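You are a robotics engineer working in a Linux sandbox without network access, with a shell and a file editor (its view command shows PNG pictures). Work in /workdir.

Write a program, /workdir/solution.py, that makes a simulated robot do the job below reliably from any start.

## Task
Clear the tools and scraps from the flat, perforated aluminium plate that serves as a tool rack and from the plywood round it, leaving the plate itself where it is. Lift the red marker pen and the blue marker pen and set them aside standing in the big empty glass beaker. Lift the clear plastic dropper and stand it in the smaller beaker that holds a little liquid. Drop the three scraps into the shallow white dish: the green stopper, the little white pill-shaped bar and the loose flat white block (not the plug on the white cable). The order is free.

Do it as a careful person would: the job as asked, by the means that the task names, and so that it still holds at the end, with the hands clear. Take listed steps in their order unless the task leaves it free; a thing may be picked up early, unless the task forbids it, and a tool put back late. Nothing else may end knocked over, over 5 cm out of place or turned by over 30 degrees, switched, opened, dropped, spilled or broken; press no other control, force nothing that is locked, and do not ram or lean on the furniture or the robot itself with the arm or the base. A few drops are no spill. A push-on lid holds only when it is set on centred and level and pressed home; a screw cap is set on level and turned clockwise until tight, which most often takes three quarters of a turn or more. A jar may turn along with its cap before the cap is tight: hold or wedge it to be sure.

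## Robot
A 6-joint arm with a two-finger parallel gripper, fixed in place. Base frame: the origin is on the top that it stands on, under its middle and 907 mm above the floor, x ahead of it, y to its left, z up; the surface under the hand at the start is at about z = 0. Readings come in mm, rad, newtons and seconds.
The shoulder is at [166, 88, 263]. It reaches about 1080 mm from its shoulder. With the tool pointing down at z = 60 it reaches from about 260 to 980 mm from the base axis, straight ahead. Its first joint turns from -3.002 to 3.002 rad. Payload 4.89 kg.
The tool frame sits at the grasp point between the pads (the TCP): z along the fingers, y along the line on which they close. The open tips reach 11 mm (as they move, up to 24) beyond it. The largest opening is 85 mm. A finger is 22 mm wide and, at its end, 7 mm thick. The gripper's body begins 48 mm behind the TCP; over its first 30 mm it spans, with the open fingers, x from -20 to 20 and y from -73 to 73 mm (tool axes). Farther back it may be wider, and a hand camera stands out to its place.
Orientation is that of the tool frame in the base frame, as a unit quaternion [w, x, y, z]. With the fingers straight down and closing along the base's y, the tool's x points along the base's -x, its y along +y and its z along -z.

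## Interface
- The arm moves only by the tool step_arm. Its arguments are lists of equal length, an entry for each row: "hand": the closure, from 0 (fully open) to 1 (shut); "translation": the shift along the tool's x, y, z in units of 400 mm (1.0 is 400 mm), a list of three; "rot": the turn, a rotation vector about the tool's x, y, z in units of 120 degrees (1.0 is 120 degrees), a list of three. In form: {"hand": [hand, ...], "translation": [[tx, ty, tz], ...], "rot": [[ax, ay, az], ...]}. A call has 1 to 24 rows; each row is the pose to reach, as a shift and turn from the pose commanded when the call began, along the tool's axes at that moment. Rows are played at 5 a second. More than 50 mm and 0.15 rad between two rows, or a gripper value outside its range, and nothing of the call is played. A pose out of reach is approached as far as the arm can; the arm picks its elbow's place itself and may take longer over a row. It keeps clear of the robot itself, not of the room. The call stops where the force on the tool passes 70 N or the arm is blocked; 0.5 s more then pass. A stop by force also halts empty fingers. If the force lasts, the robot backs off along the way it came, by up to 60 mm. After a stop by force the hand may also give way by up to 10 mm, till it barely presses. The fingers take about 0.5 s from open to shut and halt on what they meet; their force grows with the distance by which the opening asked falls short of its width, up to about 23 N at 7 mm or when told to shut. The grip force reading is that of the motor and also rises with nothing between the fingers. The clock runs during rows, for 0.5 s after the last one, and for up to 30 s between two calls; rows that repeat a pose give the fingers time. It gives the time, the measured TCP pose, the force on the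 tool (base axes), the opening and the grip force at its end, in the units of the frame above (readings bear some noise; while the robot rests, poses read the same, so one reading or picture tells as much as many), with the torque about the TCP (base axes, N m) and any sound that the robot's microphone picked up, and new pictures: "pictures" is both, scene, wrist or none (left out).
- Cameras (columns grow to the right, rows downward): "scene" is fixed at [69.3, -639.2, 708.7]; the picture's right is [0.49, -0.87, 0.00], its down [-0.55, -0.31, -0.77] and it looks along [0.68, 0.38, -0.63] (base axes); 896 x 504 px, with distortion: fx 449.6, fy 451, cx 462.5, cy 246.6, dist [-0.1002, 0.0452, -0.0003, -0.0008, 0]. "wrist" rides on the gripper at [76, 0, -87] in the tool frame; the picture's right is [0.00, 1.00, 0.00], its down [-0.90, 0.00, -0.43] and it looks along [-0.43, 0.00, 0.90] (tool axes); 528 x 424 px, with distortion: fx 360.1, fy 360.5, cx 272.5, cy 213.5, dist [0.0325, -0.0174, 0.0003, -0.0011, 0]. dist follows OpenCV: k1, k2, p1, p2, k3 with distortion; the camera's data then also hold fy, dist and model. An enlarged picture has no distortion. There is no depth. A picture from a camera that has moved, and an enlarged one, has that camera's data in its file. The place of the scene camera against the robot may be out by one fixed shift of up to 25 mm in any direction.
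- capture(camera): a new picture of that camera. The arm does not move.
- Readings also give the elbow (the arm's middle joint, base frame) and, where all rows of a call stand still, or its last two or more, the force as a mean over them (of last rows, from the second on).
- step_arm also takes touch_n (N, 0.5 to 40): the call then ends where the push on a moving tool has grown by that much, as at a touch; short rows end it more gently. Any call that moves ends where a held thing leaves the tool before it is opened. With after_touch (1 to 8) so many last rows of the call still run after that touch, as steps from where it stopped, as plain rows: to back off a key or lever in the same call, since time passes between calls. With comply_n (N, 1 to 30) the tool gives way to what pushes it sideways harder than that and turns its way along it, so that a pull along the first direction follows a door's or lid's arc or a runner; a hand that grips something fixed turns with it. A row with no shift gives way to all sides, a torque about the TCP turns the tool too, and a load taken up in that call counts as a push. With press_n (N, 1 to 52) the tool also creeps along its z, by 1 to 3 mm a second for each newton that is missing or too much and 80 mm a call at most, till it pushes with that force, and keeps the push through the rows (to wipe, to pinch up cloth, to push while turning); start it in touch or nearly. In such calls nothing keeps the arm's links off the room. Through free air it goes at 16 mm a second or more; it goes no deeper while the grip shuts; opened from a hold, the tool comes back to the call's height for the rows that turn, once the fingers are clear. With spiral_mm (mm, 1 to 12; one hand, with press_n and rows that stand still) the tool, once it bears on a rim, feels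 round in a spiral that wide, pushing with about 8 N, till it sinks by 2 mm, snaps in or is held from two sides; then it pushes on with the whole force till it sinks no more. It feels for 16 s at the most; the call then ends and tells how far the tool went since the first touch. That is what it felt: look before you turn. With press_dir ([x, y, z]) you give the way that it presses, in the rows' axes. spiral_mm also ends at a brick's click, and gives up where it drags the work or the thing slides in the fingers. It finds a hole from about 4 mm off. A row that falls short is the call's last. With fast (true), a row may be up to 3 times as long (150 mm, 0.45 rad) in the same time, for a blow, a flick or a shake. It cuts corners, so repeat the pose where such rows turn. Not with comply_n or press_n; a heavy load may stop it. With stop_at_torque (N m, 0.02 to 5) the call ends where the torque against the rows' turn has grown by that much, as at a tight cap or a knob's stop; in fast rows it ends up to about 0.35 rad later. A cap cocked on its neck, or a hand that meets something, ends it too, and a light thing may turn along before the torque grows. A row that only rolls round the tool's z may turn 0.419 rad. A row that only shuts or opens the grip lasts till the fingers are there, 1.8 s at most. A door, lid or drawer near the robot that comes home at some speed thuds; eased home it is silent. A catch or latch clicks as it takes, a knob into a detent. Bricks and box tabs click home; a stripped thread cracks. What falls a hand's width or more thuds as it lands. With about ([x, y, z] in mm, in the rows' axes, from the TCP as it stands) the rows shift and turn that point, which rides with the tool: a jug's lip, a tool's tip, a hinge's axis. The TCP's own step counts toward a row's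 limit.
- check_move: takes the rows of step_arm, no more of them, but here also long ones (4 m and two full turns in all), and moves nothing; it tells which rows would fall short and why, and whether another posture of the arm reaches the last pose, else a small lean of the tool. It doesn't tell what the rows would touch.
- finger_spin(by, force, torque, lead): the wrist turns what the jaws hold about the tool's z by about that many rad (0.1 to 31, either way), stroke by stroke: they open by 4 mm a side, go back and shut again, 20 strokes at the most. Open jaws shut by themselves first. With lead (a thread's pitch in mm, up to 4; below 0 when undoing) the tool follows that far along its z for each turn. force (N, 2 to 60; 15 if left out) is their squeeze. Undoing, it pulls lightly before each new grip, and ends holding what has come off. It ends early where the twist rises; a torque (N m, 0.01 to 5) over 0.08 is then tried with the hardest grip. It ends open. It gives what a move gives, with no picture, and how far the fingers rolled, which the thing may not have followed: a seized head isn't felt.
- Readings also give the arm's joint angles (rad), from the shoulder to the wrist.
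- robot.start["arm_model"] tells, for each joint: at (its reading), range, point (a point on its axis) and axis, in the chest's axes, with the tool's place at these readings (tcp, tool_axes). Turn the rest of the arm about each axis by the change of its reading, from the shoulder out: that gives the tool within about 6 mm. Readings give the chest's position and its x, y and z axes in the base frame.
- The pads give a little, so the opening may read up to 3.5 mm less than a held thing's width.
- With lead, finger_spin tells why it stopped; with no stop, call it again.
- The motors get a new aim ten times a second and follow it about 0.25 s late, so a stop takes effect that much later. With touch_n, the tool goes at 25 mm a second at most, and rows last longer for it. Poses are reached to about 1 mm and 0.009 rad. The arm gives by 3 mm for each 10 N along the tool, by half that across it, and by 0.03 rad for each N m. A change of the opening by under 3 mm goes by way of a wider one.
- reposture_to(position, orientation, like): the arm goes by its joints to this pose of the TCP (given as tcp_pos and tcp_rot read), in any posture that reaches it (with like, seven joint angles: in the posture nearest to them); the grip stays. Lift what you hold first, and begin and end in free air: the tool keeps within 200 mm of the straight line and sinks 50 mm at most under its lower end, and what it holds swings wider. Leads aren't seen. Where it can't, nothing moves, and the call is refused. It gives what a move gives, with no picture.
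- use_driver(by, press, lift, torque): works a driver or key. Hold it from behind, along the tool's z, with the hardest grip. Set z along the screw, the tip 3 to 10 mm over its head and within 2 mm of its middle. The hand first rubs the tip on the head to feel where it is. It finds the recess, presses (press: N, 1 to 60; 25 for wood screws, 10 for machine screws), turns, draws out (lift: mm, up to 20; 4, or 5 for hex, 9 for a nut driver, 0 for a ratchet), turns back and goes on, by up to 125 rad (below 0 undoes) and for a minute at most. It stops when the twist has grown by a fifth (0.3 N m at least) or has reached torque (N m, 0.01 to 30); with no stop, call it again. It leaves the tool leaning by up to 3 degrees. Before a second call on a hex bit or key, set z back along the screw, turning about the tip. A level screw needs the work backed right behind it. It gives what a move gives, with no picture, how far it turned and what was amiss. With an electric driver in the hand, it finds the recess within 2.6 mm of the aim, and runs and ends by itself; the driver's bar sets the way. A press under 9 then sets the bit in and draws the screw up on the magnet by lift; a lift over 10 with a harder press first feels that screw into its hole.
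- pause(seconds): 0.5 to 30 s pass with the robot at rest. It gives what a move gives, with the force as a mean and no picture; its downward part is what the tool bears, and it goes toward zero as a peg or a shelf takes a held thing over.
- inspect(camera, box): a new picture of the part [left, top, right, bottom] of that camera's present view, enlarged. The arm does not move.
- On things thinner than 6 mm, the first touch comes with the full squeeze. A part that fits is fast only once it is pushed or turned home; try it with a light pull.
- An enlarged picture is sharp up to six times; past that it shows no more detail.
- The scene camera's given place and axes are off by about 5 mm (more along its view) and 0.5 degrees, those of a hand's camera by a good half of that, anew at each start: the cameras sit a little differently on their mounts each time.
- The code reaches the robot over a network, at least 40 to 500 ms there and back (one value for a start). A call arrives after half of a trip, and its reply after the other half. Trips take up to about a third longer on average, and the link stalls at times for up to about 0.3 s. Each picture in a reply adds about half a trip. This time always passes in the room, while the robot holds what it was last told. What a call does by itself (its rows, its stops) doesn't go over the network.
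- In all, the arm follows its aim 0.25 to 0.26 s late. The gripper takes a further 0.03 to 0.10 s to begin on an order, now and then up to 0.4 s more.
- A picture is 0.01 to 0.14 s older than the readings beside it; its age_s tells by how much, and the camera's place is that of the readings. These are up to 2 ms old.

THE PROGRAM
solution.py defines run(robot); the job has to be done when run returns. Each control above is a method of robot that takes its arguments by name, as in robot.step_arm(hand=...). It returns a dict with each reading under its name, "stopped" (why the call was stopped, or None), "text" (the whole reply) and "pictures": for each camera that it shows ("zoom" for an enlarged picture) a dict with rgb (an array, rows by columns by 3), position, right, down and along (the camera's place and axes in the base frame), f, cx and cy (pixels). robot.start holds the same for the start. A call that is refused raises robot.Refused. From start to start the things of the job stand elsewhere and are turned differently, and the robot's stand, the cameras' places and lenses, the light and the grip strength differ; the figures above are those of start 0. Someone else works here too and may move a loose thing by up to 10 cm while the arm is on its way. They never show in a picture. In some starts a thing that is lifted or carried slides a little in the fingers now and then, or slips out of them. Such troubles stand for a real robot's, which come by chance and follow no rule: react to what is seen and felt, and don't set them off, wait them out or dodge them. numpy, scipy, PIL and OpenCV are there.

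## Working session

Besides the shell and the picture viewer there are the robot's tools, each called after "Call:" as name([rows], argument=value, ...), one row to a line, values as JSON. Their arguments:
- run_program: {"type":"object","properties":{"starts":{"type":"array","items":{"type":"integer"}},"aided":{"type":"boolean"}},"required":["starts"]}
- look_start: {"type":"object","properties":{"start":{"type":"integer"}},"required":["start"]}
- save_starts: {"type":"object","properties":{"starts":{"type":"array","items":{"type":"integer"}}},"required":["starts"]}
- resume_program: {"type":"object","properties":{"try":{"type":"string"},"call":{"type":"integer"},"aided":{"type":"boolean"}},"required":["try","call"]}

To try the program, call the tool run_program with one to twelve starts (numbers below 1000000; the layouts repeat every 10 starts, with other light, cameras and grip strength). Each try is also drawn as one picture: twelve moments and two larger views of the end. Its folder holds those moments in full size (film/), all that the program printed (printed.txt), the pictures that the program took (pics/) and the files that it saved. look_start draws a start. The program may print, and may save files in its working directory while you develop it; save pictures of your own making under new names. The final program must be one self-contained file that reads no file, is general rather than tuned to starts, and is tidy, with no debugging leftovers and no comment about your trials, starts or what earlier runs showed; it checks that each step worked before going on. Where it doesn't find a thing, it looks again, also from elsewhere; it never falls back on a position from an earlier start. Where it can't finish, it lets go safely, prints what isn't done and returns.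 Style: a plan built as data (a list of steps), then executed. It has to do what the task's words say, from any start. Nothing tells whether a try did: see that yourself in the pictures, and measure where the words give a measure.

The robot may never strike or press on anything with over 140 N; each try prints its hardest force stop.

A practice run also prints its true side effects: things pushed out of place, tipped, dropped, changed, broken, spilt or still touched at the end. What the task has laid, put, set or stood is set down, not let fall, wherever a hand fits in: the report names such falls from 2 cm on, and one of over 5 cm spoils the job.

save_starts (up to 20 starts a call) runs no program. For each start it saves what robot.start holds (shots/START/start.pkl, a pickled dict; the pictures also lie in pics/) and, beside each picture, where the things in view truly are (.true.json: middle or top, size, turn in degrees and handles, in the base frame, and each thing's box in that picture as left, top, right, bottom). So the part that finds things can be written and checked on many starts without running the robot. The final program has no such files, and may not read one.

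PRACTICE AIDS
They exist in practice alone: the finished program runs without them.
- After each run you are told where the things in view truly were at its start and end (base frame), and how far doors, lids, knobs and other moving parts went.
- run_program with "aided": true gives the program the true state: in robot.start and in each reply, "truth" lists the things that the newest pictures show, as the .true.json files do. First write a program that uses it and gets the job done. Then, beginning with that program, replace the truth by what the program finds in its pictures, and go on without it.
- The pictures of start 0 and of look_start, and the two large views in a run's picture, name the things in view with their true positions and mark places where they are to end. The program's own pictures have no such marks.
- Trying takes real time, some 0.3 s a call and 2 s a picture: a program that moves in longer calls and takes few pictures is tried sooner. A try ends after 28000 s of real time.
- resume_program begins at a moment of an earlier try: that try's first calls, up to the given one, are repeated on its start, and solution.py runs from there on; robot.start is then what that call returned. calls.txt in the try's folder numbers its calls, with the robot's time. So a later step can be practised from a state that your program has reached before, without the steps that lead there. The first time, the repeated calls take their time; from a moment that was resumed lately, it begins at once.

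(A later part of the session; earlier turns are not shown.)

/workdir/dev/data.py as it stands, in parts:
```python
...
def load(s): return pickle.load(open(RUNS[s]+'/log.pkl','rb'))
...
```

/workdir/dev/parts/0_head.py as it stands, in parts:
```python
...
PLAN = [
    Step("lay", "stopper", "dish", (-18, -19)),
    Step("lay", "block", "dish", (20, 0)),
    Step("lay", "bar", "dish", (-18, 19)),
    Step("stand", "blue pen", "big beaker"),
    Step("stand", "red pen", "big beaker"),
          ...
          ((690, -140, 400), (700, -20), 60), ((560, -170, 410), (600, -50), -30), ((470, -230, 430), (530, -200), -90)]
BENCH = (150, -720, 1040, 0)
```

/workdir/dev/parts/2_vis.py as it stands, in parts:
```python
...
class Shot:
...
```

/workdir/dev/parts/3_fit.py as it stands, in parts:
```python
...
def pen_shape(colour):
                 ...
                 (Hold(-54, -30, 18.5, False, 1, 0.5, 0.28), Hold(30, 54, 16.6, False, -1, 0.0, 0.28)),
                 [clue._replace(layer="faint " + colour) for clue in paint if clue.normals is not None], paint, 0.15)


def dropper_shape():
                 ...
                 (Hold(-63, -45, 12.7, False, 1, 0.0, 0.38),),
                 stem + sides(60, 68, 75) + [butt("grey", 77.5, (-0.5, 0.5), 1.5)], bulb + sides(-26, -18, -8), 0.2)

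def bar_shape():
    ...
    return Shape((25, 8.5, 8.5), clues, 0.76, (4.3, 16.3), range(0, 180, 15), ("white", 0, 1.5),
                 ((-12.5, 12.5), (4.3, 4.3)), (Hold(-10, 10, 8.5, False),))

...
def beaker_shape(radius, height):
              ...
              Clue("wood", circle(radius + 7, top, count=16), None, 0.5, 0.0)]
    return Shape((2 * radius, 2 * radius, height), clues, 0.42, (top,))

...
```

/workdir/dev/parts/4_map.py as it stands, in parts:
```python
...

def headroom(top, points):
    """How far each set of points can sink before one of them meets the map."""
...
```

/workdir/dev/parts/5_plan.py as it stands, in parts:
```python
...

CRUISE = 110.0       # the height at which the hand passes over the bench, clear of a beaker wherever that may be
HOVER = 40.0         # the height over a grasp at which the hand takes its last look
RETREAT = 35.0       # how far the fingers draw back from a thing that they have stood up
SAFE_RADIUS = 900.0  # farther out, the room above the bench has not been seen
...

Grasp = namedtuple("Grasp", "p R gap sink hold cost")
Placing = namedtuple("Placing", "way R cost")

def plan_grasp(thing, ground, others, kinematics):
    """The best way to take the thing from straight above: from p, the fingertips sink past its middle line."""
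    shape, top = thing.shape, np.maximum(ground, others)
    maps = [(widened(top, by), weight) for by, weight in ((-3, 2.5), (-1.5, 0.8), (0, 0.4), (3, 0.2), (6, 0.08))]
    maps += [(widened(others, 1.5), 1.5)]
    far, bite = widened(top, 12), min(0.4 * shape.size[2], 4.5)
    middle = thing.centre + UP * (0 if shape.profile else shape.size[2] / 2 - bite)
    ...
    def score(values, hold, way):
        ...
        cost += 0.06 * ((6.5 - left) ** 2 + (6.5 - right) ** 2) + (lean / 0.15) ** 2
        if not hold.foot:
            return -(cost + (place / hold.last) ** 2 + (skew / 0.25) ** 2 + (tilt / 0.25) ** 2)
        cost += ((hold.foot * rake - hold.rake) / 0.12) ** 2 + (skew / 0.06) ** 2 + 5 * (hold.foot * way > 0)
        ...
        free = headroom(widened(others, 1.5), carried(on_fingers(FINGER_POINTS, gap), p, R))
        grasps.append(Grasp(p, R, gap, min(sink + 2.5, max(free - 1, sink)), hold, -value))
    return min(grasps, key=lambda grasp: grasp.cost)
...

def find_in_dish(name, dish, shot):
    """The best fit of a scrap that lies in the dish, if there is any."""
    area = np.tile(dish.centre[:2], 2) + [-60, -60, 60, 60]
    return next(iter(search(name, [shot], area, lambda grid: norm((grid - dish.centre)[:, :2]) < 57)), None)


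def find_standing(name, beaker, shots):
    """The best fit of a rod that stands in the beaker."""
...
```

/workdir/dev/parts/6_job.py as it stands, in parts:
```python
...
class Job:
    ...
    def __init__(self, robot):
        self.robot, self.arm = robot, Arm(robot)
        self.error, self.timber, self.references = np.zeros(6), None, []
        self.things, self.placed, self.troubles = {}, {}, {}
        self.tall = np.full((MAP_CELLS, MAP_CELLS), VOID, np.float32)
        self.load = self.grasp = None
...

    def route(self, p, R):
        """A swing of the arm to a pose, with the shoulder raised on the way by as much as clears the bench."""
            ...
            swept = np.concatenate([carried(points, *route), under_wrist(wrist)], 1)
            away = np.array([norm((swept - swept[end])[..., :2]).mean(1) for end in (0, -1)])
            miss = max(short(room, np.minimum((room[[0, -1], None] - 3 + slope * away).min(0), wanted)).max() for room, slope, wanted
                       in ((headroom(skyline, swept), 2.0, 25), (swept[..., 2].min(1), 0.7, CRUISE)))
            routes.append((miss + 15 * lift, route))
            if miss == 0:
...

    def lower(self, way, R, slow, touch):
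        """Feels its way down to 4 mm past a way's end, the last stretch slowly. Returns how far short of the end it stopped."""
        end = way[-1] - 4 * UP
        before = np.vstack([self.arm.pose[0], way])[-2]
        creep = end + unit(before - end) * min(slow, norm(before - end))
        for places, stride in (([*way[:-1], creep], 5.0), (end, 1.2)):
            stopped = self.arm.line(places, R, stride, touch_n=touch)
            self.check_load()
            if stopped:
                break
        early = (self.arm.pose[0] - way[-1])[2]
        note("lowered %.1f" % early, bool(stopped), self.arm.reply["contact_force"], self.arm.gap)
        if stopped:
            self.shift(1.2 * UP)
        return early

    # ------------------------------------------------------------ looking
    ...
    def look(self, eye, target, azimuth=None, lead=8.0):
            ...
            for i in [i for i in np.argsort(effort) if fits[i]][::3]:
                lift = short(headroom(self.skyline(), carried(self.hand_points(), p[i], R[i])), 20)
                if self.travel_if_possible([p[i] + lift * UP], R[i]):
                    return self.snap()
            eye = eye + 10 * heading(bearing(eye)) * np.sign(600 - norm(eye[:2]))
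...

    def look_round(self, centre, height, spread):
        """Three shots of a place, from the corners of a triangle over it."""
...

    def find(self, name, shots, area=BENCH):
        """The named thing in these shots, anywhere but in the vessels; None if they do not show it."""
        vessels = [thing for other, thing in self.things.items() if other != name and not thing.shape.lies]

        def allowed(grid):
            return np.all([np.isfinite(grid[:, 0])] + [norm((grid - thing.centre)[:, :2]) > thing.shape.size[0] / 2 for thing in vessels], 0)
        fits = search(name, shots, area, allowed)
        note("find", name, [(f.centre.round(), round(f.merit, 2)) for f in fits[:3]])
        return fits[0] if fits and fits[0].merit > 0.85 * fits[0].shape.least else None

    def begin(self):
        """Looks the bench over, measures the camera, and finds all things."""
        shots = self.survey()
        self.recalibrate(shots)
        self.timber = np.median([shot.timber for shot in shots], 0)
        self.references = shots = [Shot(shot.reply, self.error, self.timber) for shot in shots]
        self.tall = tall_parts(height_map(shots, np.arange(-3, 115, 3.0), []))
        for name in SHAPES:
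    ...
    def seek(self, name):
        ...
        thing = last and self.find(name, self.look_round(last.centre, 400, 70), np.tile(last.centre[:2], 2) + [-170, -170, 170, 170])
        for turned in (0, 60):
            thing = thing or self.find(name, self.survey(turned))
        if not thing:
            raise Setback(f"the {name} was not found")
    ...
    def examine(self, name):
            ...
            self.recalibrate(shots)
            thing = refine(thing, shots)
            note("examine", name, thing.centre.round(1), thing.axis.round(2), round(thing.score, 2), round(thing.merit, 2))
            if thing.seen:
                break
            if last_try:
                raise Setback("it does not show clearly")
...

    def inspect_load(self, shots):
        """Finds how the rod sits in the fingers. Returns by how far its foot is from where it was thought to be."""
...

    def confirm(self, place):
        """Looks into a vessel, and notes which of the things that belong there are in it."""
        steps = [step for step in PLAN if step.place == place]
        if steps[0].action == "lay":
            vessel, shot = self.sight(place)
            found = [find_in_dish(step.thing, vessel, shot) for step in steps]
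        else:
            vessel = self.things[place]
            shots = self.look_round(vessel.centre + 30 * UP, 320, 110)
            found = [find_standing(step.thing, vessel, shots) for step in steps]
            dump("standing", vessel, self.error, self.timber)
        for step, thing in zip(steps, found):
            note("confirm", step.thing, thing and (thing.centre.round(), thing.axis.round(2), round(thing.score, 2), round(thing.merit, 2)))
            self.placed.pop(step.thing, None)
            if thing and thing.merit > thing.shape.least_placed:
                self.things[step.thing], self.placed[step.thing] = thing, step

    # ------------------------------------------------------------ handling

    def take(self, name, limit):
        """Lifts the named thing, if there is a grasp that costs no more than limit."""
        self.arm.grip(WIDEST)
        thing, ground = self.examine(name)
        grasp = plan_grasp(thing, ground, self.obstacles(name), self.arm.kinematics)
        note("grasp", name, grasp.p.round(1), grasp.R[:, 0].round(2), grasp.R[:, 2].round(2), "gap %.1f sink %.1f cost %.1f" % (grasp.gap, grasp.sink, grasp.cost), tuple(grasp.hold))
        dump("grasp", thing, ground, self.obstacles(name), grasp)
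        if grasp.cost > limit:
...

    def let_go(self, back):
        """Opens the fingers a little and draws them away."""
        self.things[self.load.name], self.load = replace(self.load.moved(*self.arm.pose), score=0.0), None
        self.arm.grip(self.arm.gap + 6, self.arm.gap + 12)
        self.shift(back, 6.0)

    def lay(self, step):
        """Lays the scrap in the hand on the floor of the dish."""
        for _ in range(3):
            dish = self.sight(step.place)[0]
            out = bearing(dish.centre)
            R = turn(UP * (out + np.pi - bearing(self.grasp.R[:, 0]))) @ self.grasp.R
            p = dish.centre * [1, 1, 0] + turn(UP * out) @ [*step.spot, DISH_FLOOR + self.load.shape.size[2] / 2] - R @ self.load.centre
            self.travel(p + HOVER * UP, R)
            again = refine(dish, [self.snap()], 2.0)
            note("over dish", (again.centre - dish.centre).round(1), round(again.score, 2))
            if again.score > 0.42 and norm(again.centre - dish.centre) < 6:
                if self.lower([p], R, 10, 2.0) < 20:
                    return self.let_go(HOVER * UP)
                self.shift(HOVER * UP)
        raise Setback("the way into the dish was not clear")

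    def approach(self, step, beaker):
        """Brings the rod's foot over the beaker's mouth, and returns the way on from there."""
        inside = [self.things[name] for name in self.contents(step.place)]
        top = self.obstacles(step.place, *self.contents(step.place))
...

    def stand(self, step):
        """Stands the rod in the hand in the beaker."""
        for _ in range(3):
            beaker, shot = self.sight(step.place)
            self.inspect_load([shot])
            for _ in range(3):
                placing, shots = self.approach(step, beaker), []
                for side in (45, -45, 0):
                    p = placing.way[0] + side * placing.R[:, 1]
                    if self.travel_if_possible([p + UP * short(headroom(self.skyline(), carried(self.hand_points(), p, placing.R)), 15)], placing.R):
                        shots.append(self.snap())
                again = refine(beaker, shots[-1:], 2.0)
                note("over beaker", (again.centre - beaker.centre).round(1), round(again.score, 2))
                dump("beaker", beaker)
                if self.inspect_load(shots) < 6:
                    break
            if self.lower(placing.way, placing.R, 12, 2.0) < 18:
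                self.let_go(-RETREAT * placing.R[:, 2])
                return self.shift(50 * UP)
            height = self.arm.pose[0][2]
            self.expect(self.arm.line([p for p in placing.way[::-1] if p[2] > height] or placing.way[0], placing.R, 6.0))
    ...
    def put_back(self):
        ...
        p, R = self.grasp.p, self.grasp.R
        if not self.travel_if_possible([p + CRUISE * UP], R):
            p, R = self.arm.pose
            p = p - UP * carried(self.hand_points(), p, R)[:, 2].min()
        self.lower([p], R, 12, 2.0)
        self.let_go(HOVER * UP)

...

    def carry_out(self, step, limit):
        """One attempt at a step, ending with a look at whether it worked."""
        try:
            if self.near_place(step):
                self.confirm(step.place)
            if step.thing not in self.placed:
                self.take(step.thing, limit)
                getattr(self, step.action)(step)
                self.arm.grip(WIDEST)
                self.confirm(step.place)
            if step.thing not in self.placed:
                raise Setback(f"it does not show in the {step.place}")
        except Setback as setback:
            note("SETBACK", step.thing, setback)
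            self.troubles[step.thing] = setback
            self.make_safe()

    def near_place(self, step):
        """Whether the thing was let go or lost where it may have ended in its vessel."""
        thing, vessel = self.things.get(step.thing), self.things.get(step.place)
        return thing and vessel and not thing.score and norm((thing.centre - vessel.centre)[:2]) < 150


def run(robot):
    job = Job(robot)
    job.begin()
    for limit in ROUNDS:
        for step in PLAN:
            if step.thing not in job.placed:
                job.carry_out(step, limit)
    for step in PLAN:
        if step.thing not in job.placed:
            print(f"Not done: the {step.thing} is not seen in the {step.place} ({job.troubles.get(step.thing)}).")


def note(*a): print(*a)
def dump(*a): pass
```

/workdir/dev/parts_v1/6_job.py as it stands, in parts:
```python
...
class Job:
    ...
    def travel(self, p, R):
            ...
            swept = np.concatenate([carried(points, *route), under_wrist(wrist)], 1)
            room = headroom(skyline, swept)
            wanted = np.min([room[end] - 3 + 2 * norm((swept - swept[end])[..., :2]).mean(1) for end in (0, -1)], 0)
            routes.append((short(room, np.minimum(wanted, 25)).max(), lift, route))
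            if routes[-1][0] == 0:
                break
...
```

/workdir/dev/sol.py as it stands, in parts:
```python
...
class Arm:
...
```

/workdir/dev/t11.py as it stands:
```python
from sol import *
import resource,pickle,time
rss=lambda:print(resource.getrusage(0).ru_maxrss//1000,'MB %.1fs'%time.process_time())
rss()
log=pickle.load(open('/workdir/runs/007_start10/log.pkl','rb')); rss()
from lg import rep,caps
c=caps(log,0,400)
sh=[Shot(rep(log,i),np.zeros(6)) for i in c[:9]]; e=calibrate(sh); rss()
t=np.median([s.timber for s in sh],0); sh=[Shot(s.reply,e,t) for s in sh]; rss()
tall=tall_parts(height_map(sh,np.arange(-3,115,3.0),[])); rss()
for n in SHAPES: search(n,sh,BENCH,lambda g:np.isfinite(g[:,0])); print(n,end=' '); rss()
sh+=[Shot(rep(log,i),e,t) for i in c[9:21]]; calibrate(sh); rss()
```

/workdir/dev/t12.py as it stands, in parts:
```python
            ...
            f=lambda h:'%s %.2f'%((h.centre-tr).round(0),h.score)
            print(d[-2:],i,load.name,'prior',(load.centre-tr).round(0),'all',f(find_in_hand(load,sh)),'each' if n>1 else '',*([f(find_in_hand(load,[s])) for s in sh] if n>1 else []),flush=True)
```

View /workdir/dev/m0.png

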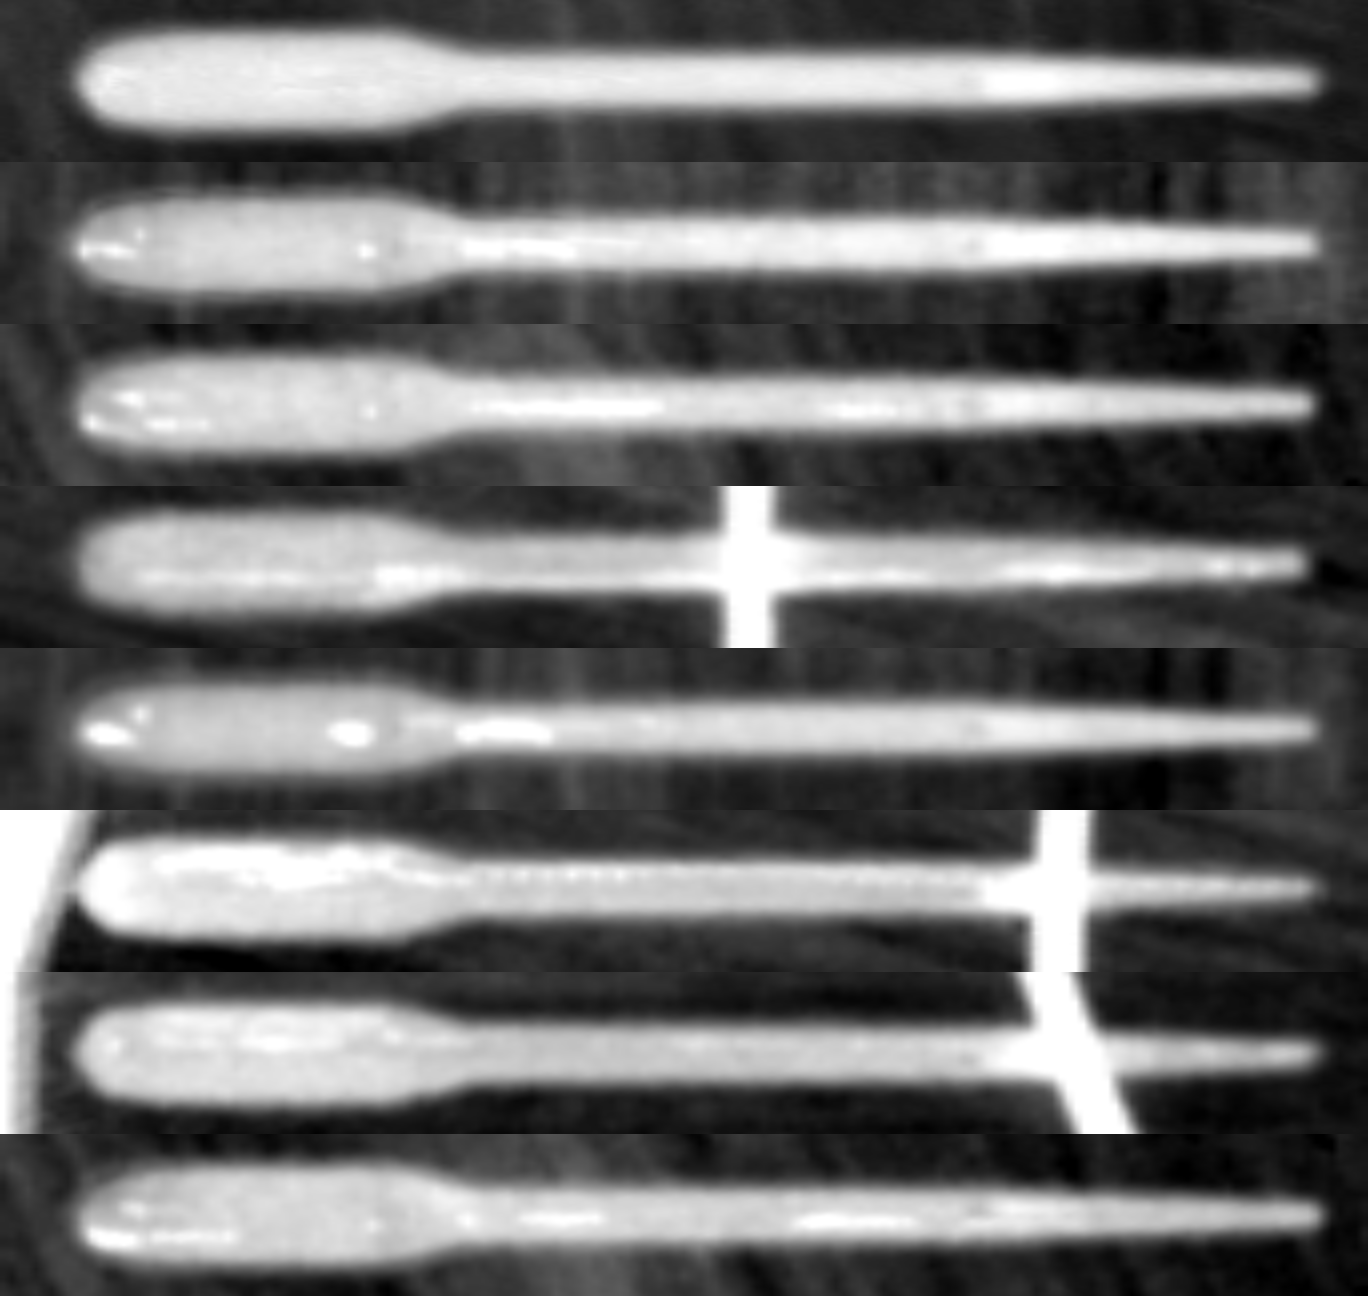

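```bash
cd /workdir/dev && python - <<'E'
import re
def sub(f,a,b,cnt=1):
    s=open('parts/'+f).read(); assert a in s,(f,a); open('parts/'+f,'w').write(s.replace(a,b,cnt))
def method(f,name,new,indent='    '):
    s=open('parts/'+f).read()
    m=re.search(r'^%sdef %s\(.*?(?=^%s(?:def |# ---|@)|^\S|\Z)'%(indent,name,indent),s,re.S|re.M) if indent else re.search(r'^def %s\(.*?(?=^(?:def |class |# ---|@)|\Z)'%name,s,re.S|re.M)
    assert m,name
    old=m.group(0); tail=old[len(old.rstrip('\n')):]
    open('parts/'+f,'w').write(s[:m.start()]+(new.strip('\n')+tail if new else '')+s[m.end():])
open('ed.py','w').write(open('/dev/stdin').read() if 0 else '''import re
def sub(f,a,b,cnt=1):
    s=open('/workdir/dev/parts/'+f).read(); assert a in s,(f,a); open('/workdir/dev/parts/'+f,'w').write(s.replace(a,b,cnt))
def method(f,name,new,indent='    '):
    s=open('/workdir/dev/parts/'+f).read()
    m=re.search(r'^%sdef %s\\(.*?(?=^%s(?:def |# ---|@)|^\\S|\\Z)'%(indent,name,indent),s,re.S|re.M) if indent else re.search(r'^def %s\\(.*?(?=^(?:def |class |# ---|@)|\\Z)'%name,s,re.S|re.M)
    assert m,name
    old=m.group(0); tail=old[len(old.rstrip('\\n')):]
    open('/workdir/dev/parts/'+f,'w').write(s[:m.start()]+(new.strip('\\n')+tail if new else '')+s[m.end():])
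''')
sub('3_fit.py','''stem + sides(60, 68, 75) + [butt("grey", 77.5, (-0.5, 0.5), 1.5)], bulb + sides(-26, -18, -8), 0.2)''',
 '''[*sides(0, 12, 24, 36), *sides(48, 58, 67, 75), butt("grey", 77.5, (-0.5, 0.5), 1.5),
                  butt("grey", -73, (-1, 1), 5.5, 0.4, 11)], bulb + sides(-26, -18, -8, 4), 0.4)''')
sub('3_fit.py','paint, 0.15)','paint, 0.12)')
sub('3_fit.py','(Hold(-10, 10, 8.5, False),)','(Hold(-10, 10, 8.5, False), Hold(-7, 7, 25, True, cost=5.0))')
sub('3_fit.py','clues, 0.42, (top,))','clues, 0.5, (top,))')
sub('4_map.py','''def headroom(''','''def squared_off(top):
    """The height map without the slopes that stereo adds to the feet of upright walls."""
    top = np.maximum(top, 0)
    low, high = widened(top, -6), widened(top, 6)
    return np.where(top < low + 0.75 * (high - low), low, top)


def headroom(''')
sub('5_plan.py','''CRUISE = 110.0       # the height at which the hand passes over the bench, clear of a beaker wherever that may be
''','')
sub('5_plan.py','"p R gap sink hold cost")','"p R gap sink enough hold cost")')
sub('5_plan.py','''def plan_grasp(thing, ground, others, kinematics):
    """The best way to take the thing from straight above: from p, the fingertips sink past its middle line."""
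    shape, top = thing.shape, np.maximum(ground, others)
    maps = [(widened(top, by), weight) for by, weight in ((-3, 2.5), (-1.5, 0.8), (0, 0.4), (3, 0.2), (6, 0.08))]
    maps += [(widened(others, 1.5), 1.5)]
''','''def plan_grasp(thing, ground, others, snags, kinematics):
    """The best way to take the thing from straight above, away from places where the fingers have snagged.

    From p the fingertips go down by sink, or until they touch; from the depth enough on they hold.
    """
    shape, top = thing.shape, np.maximum(squared_off(ground), others)
    maps = [(widened(top, by), weight) for by, weight in ((-3, 2.0), (-1.5, 0.8), (0, 0.4), (1.5, 0.15), (3, 0.1), (7, 0.08))]
    maps += [(ground, 0.2), (widened(others, 1.5), 1.5)]
''')
sub('5_plan.py','''        if not hold.foot:
''','''        cost += sum(4 * np.exp(-(norm((p - snag)[:, :2]) / 8) ** 2) for snag in snags)
        if not hold.foot:
''')
sub('5_plan.py','max(free - 1, sink)), hold, -value))','max(free - 1, sink)), sink - bite + 1, hold, -value))')
method('5_plan.py','find_in_dish','''
def find_in_dish(name, dish, shot):
    """The best fit of a scrap that lies in the dish, if there is any."""
    area = np.tile(dish.centre[:2], 2) + [-60, -60, 60, 60]
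    fits = search(name, [shot], area, lambda grid: norm((grid - dish.centre)[:, :2]) < 57)
    return next((fit for fit in fits if fit.centre[2] < 30), None)
''','')
method('5_plan.py','find_in_hand','''
def find_in_hand(load, foot_end, shots):
    """How a rod that points away from the camera sits in the fingers, if the shots show that it has slid or turned there."""
    shape, pivot = replace(load.shape, clues=load.shape.held), np.array([0, 0, tip_depth(shots[0].gap) - 4])
    rake = np.arcsin(foot_end * load.axis[2])

    def poses(values):
        slide, depth, side, pitch, skew = values.T
        turns = turn(np.column_stack([np.zeros_like(pitch), pitch, skew]))
        centre = pivot + turns @ (load.centre - pivot) + np.column_stack([slide, side, depth])
        return np.stack([centre, turns @ load.axis], 1)

    def score(values):
        local, doubt = poses(values), ((values / [25, 8, 4, 1.2, 0.15]) ** 2).sum(1)
        found = [agreement(shape, (local @ R.T + [p, 0 * p]).reshape(-1, 6), [shot], unseen=0.15) for shot in shots for p, R in [shot.hand]]
        return np.mean(found, 0) * np.exp(-0.5 * doubt)
    values, value = best_within(score, (-15, -4, -1.5, -rake, -0.04), (15, 4, 1.5, 0.78 - rake, 0.04), 4000, 4)
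    return Thing(load.name, *poses(values[None])[0], value) if value > 0.42 else load
''','')
J='6_job.py'
sub(J,'''        self.error, self.timber, self.references = np.zeros(6), None, []
        self.things, self.placed, self.troubles = {}, {}, {}
''','''        self.error, self.timber, self.first_shots, self.references = np.zeros(6), None, [], []
        self.things, self.placed, self.troubles, self.snags = {}, {}, {}, []
''')
sub(J,'''            away = np.array([norm((swept - swept[end])[..., :2]).mean(1) for end in (0, -1)])
            miss = max(short(room, np.minimum((room[[0, -1], None] - 3 + slope * away).min(0), wanted)).max() for room, slope, wanted
                       in ((headroom(skyline, swept), 2.0, 25), (swept[..., 2].min(1), 0.7, CRUISE)))
''','''            room = headroom(skyline, swept)
            wanted = np.min([room[end] - 3 + 2 * norm((swept - swept[end])[..., :2]).mean(1) for end in (0, -1)], 0)
            miss = short(room, np.minimum(wanted, 25)).max()
''')
sub(J,'''    def route(self''','''    def clear_of_all(self, p, R):
        """The place p, raised as far as the hand and its load need to be clear."""
        return p + UP * short(headroom(self.skyline(), carried(self.hand_points(), p, R)), 15)

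    def route(self''')
method(J,'lower','''
    def lower(self, way, R, slow, touch):
        """Feels its way down, the last stretch slowly. Returns how far above the way's end it touched, or None."""
        before, end = np.vstack([self.arm.pose[0], way])[-2:]
        creep = end + unit(before - end) * min(slow, norm(before - end))
        for places, stride in (([*way[:-1], creep], 5.0), (end, 1.2)):
            stopped = self.arm.line(places, R, stride, touch_n=touch)
            self.check_load()
            if stopped:
                early = (self.arm.pose[0] - end)[2]
                note("lowered %.1f" % early, self.arm.reply["contact_force"], self.arm.gap)
                self.shift(1.2 * UP)
                return early
        note("lowered, no touch")
        return None
''')
sub(J,'''                lift = short(headroom(self.skyline(), carried(self.hand_points(), p[i], R[i])), 20)
                if self.travel_if_possible([p[i] + lift * UP], R[i]):
''','''                if self.travel_if_possible([self.clear_of_all(p[i], R[i])], R[i]):
''')
method(J,'look_round','''
    def look_round(self, centre, height, spread, offset=0):
        """Three shots of a place, from the corners of a triangle over it."""
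        out = bearing(centre)
        middle = centre * [1, 1, 0] + offset + height * UP
        middle -= heading(out) * max(norm(middle[:2]) + spread / 2 - SAFE_RADIUS - 10, spread / 3)
        return [self.look(eye, centre) for eye in middle + circle(spread, 0, out + np.pi / 3, out + 7 * np.pi / 3, 3)]
''')
method(J,'find','''
    def find(self, name, shots, area=BENCH):
        """The named thing in these shots, anywhere but in the vessels; None if they do not show it."""
        vessels = [thing for other, thing in self.things.items() if other != name and not thing.shape.lies]

        def allowed(grid):
            return np.all([np.isfinite(grid[:, 0])] + [norm((grid - thing.centre)[:, :2]) > thing.shape.size[0] / 2 for thing in vessels], 0)
        fits = search(name, shots, area, allowed)
        note("find", name, [(f.centre.round(), round(f.merit, 2), round(refine(f, self.first_shots).merit, 2)) for f in fits[:3]])
        return next((fit for fit in fits if self.credible(fit, shots)), None)

    def credible(self, fit, shots):
        """A faint fit counts in the first shots as the best there is; later, only where they showed nothing like it."""
        if shots is self.first_shots:
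            return fit.merit > 0.85 * fit.shape.least
        return fit.seen or fit.merit - 0.5 * refine(fit, self.first_shots).merit > 0.62 * fit.shape.least
''')
sub(J,'self.references = shots = [Shot(shot.reply, self.error, self.timber) for shot in shots]','self.first_shots = shots = [Shot(shot.reply, self.error, self.timber) for shot in shots]\n        self.references = list(shots)')
sub(J,'''        for turned in (0, 60):
            thing = thing or self.find(name, self.survey(turned))
''','''        for turned in RANDOM.uniform(-90, 90, 2):
            thing = thing or self.find(name, self.survey(turned))
''')
sub(J,'''            thing = refine(thing, shots)
            note("examine"''','''            enough = thing.shape.least * (0.75 if thing.score else 1.0)
            thing = refine(thing, shots)
            note("examine"''')
sub(J,'''            if thing.seen:
                break
''','''            if thing.merit > enough:
                break
''')
method(J,'inspect_load','''
    def load_has_shifted(self, p, R):
        """Looks at the rod in the hand against three backgrounds. Tells whether its foot is not where it was thought to be."""
        before, foot = self.load, self.grasp.hold.foot
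        if foot * before.axis[0] > 0:
            return False
        shots = [Shot(self.snap().reply, self.error, self.timber, masked=False) for side in (45, -45, 0)
                 if self.travel_if_possible([self.clear_of_all(p + side * R[:, 1], R)], R)]
        self.load = find_in_hand(before, foot, shots) if shots else before
        note("in hand", before.centre.round(1), before.axis.round(2), "->", self.load.centre.round(1), self.load.axis.round(2), round(self.load.score, 2), self.load is before)
        dump("hand", before, self.error, self.timber, len(shots))
        return norm((R @ (spine(self.load)[0] - spine(before)[0])[-(foot > 0)])[:2]) > 5
''')
method(J,'confirm','''
    def confirm(self, place):
        """Looks into a vessel, and notes which of the things that should be in it are."""
        steps = [step for step in PLAN if step.place == place and (step.thing in self.placed or self.unsure(step))]
        vessel, shot = self.sight(place)
        if place == "dish":
            found = [find_in_dish(step.thing, vessel, shot) for step in steps]
        else:
            outward = unit(vessel.centre * [1, 1, 0] - BENCH_MIDDLE)
            shots = self.look_round(vessel.centre + 40 * UP, 320, 70, 130 * outward)
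            found = [find_standing(step.thing, vessel, shots) for step in steps]
            dump("standing", vessel, self.error, self.timber)
        for step, thing in zip(steps, found):
            note("confirm", step.thing, thing and (thing.centre.round(), thing.axis.round(2), round(thing.score, 2), round(thing.merit, 2)))
            if thing and thing.merit > thing.shape.least_placed:
                self.things[step.thing], self.placed[step.thing] = thing, step
            else:
                self.placed.pop(step.thing, None)
                self.things[step.thing].score = 0.0
                self.troubles[step.thing] = f"it does not show in the {place}"

    def unsure(self, step):
        """Whether the thing was let go or lost near its vessel, and has not been seen since."""
        thing, vessel = self.things.get(step.thing), self.things.get(step.place)
        return thing and vessel and not thing.score and norm((thing.centre - vessel.centre)[:2]) < 150
''')
sub('0_head.py','BENCH = (150, -720, 1040, 0)\n','BENCH, BENCH_MIDDLE = (150, -720, 1040, 0), np.array([560.0, -340.0, 0.0])\n')
method(J,'near_place','')
method(J,'take','''
    def aim(self, thing, grasp):
        """From over the grasp, makes sure that the thing is still there. Returns the grasp's place, corrected sideways."""
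        shot = self.snap()
        again = refine(thing, [shot], 1.5, rise=False)
        along = (grasp.p + grasp.R[:, 2] * tip_depth(grasp.gap) - thing.centre) @ thing.axis
        drift = again.centre - thing.centre + along * (again.axis * np.sign(again.axis @ thing.axis) - thing.axis)
        score = agreement(thing.shape, again.pose[None], [shot], unseen=thing.score)[0]
        note("hover", thing.name, (drift @ grasp.R).round(1), round(score, 2), "of", round(thing.score, 2), "gap", self.arm.gap)
        if score < 0.55 * thing.score or norm(drift) > 5:
            raise Setback("it is no longer where it was")
        return grasp.p + 0.7 * (drift @ grasp.R[:, 1]) * grasp.R[:, 1]

    def straddle(self, p, grasp, leeway):
        """Lowers the fingers on both sides of the thing; where they snag, it tries a little to either side."""
        for nudge in (0, 3.5, -3.5):
            at = p + nudge * heading(bearing(grasp.R[:, 0]))
            self.shift((at - self.arm.pose[0]) * [1, 1, 0])
            early = self.lower([at - grasp.sink * UP], grasp.R, grasp.sink + 6, 3.0)
            if early is None or grasp.sink - early > grasp.enough - leeway:
                return
            self.shift(8 * UP, 4.0)
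        self.snags.append(p)
        raise Setback("the fingers met something on the way down")

    def take(self, name, limit):
        """Lifts the named thing, if there is a grasp that costs no more than limit."""
        self.arm.grip(WIDEST)
        thing, ground = self.examine(name)
        grasp = plan_grasp(thing, ground, self.obstacles(name), self.snags, self.arm.kinematics)
        note("grasp", name, grasp.p.round(1), grasp.R[:, 0].round(2), grasp.R[:, 2].round(2), "gap %.1f sink %.1f enough %.1f cost %.1f" % (grasp.gap, grasp.sink, grasp.enough, grasp.cost), tuple(grasp.hold))
        dump("grasp", thing, ground, self.obstacles(name), grasp)
        if grasp.cost > limit:
            raise Setback("there is too little room for the fingers")
        self.arm.grip(grasp.gap)
        self.travel(grasp.p + HOVER * UP, grasp.R)
        self.straddle(self.aim(thing, grasp), grasp, 0.1 * limit)
        self.arm.grip(*np.arange(grasp.gap - 4, grasp.hold.width - 5, -4), 0.0)
        note("shut", self.arm.gap, self.arm.reply["finger_force"], self.arm.reply["contact_force"], "tipz %.1f" % carried(on_fingers(FINGER_POINTS, self.arm.gap), *self.arm.pose)[:, 2].min())
        if not any(-5 < self.arm.gap - size < 4 for size in (grasp.hold.width, *thing.shape.size[1:])):
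            self.arm.grip(grasp.gap)
            raise Setback("the fingers did not close on it")
        p, R = self.arm.pose
        held = thing.moved(-R.T @ p, R.T)
        if not grasp.hold.crosswise:
            held = replace(held, axis=unit(held.axis * [1, 0, 1]))
        self.load, self.grasp = replace(held, centre=held.centre * [1, 0, 1]), grasp._replace(p=p, R=R)
        del self.things[name]
        self.shift(12 * UP, 4.0)
        self.shift((70 if thing.shape.long else 28) * UP, 12.0)
''')
method(J,'let_go','''
    def let_go(self, back):
        """Opens the fingers a little and draws them away."""
        thing, self.load = self.load.moved(*self.arm.pose), None
        self.things[thing.name] = replace(thing, score=0.0)
        self.arm.grip(self.arm.gap + 6, self.arm.gap + (12 if thing.shape.long else 6))
        self.shift(back, 6.0)
''')
method(J,'lay','''
    def lay(self, step):
        """Lays the scrap in the hand on the floor of the dish."""
        for attempt in range(3):
            dish = self.things[step.place] if attempt == 0 else self.sight(step.place)[0]
            out = bearing(dish.centre)
            R = turn(UP * (out + np.pi - bearing(self.grasp.R[:, 0]))) @ self.grasp.R
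            p = dish.centre * [1, 1, 0] + turn(UP * out) @ [*step.spot, DISH_FLOOR + self.load.shape.size[2] / 2] - R @ self.load.centre
            self.travel(p + HOVER * UP, R)
            again = refine(dish, [self.snap()], 2.0)
            note("over dish", (again.centre - dish.centre).round(1), round(again.score, 2))
            if again.score > 0.42 and norm(again.centre - dish.centre) < 6:
                early = self.lower([p - OVERSHOOT * UP], R, 12, 2.0)
                if early is None or early < OVERSHOOT + 18:
                    self.let_go(HOVER * UP)
                    return
                self.shift(HOVER * UP)
        raise Setback("the way into the dish was not clear")
''')
method(J,'stand','''
    def stand(self, step):
        """Stands the rod in the hand in the beaker; it lets go only once it feels the bottom."""
        for _ in range(2):
            beaker = self.sight(step.place)[0]
            placing = self.approach(step, beaker)
            for _ in range(3):
                if not self.load_has_shifted(placing.way[0], placing.R):
                    break
                placing = self.approach(step, beaker)
            way = [*placing.way[:-1], placing.way[-1] - OVERSHOOT * UP]
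            early = self.lower(way, placing.R, 18, 2.0)
            if early is not None and early < OVERSHOOT + 18:
                self.let_go(-RETREAT * placing.R[:, 2])
                self.shift(50 * UP)
                return
            above = [p for p in way[:0:-1] if p[2] > self.arm.pose[0][2] + 2]
            self.expect(self.arm.line([*above, way[0]], placing.R, 6.0))
        raise Setback("it did not come to rest on the beaker's bottom")
''')
sub('5_plan.py','''RETREAT = 35.0 ''','''OVERSHOOT = 7.0      # how far past the expected touch a thing is lowered
RETREAT = 35.0 ''')
sub(J,'[p + CRUISE * UP], R)','[p + 2 * HOVER * UP], R)')
sub(J,'self.lower([p], R, 12, 2.0)\n        self.let_go(HOVER * UP)','self.lower([p - 2 * UP], R, 12, 2.0)\n        self.let_go(HOVER * UP)')
method(J,'carry_out','''
    def carry_out(self, step, limit):
        """One attempt at a step, ending with a look at whether it worked."""
        try:
            if not self.first_shots:
                self.begin()
            if step.place not in self.things:
                self.seek(step.place)
            if self.unsure(step):
                self.confirm(step.place)
            if step.thing not in self.placed:
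                self.take(step.thing, limit)
                getattr(self, step.action)(step)
                self.arm.grip(WIDEST)
                self.confirm(step.place)
        except Setback as setback:
            note("SETBACK", step.thing, setback)
            self.troubles[step.thing] = setback
            self.make_safe()

    def audit(self):
        """A last look into each vessel."""
        for place in dict.fromkeys(step.place for step in PLAN):
            try:
                self.confirm(place)
            except Setback as setback:
                print(f"The {place} could not be checked again: {setback}.")
                self.make_safe()

    @property
    def open_steps(self):
        return [step for step in PLAN if step.thing not in self.placed]
''')
method(J,'run','''
def run(robot):
    job = Job(robot)
    for limit in ROUNDS:
        for step in job.open_steps:
            job.carry_out(step, limit)
        if not job.open_steps:
            job.audit()
        if not job.open_steps:
            print("All things are in their places.")
            return
    for step in job.open_steps:
        print(f"Not done: the {step.thing} is not in the {step.place} ({job.troubles[step.thing]}).")
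''','')
E
./build.sh; sed -i 's/find_in_hand(load,sh)/find_in_hand(load,1,sh)/; s/find_in_hand(load,\[s\])/find_in_hand(load,1,[s])/; s/if e\[1\]==.hand. and (/if e[1]=="hand" and e[-1]>1 and (/' t12.py; python t12.py 009; tail -50 parts/6_job.py | head -32
```

```text
                print(f"While recovering: {setback}")

    def carry_out(self, step, limit):
        """One attempt at a step, ending with a look at whether it worked."""
        try:
            if not self.first_shots:
                self.begin()
            if step.place not in self.things:
                self.seek(step.place)
            if self.unsure(step):
                self.confirm(step.place)
            if step.thing not in self.placed:
                self.take(step.thing, limit)
                getattr(self, step.action)(step)
                self.arm.grip(WIDEST)
                self.confirm(step.place)
        except Setback as setback:
            note("SETBACK", step.thing, setback)
            self.troubles[step.thing] = setback
            self.make_safe()

    def audit(self):
        """A last look into each vessel."""
        for place in dict.fromkeys(step.place for step in PLAN):
            try:
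                self.confirm(place)
            except Setback as setback:
                print(f"The {place} could not be checked again: {setback}.")
                self.make_safe()

    @property
    def open_steps(self):Traceback (most recent call last):
  File "/workdir/dev/t12.py", line 4, in <module>
    for e in dumps(d):
             ~~~~~^^^
  File "/workdir/dev/lg.py", line 16, in dumps
    try: out.append(pickle.load(f))
                    ~~~~~~~~~~~^^^
TypeError: Grasp.__new__() missing 1 required positional argument: 'cost'
```

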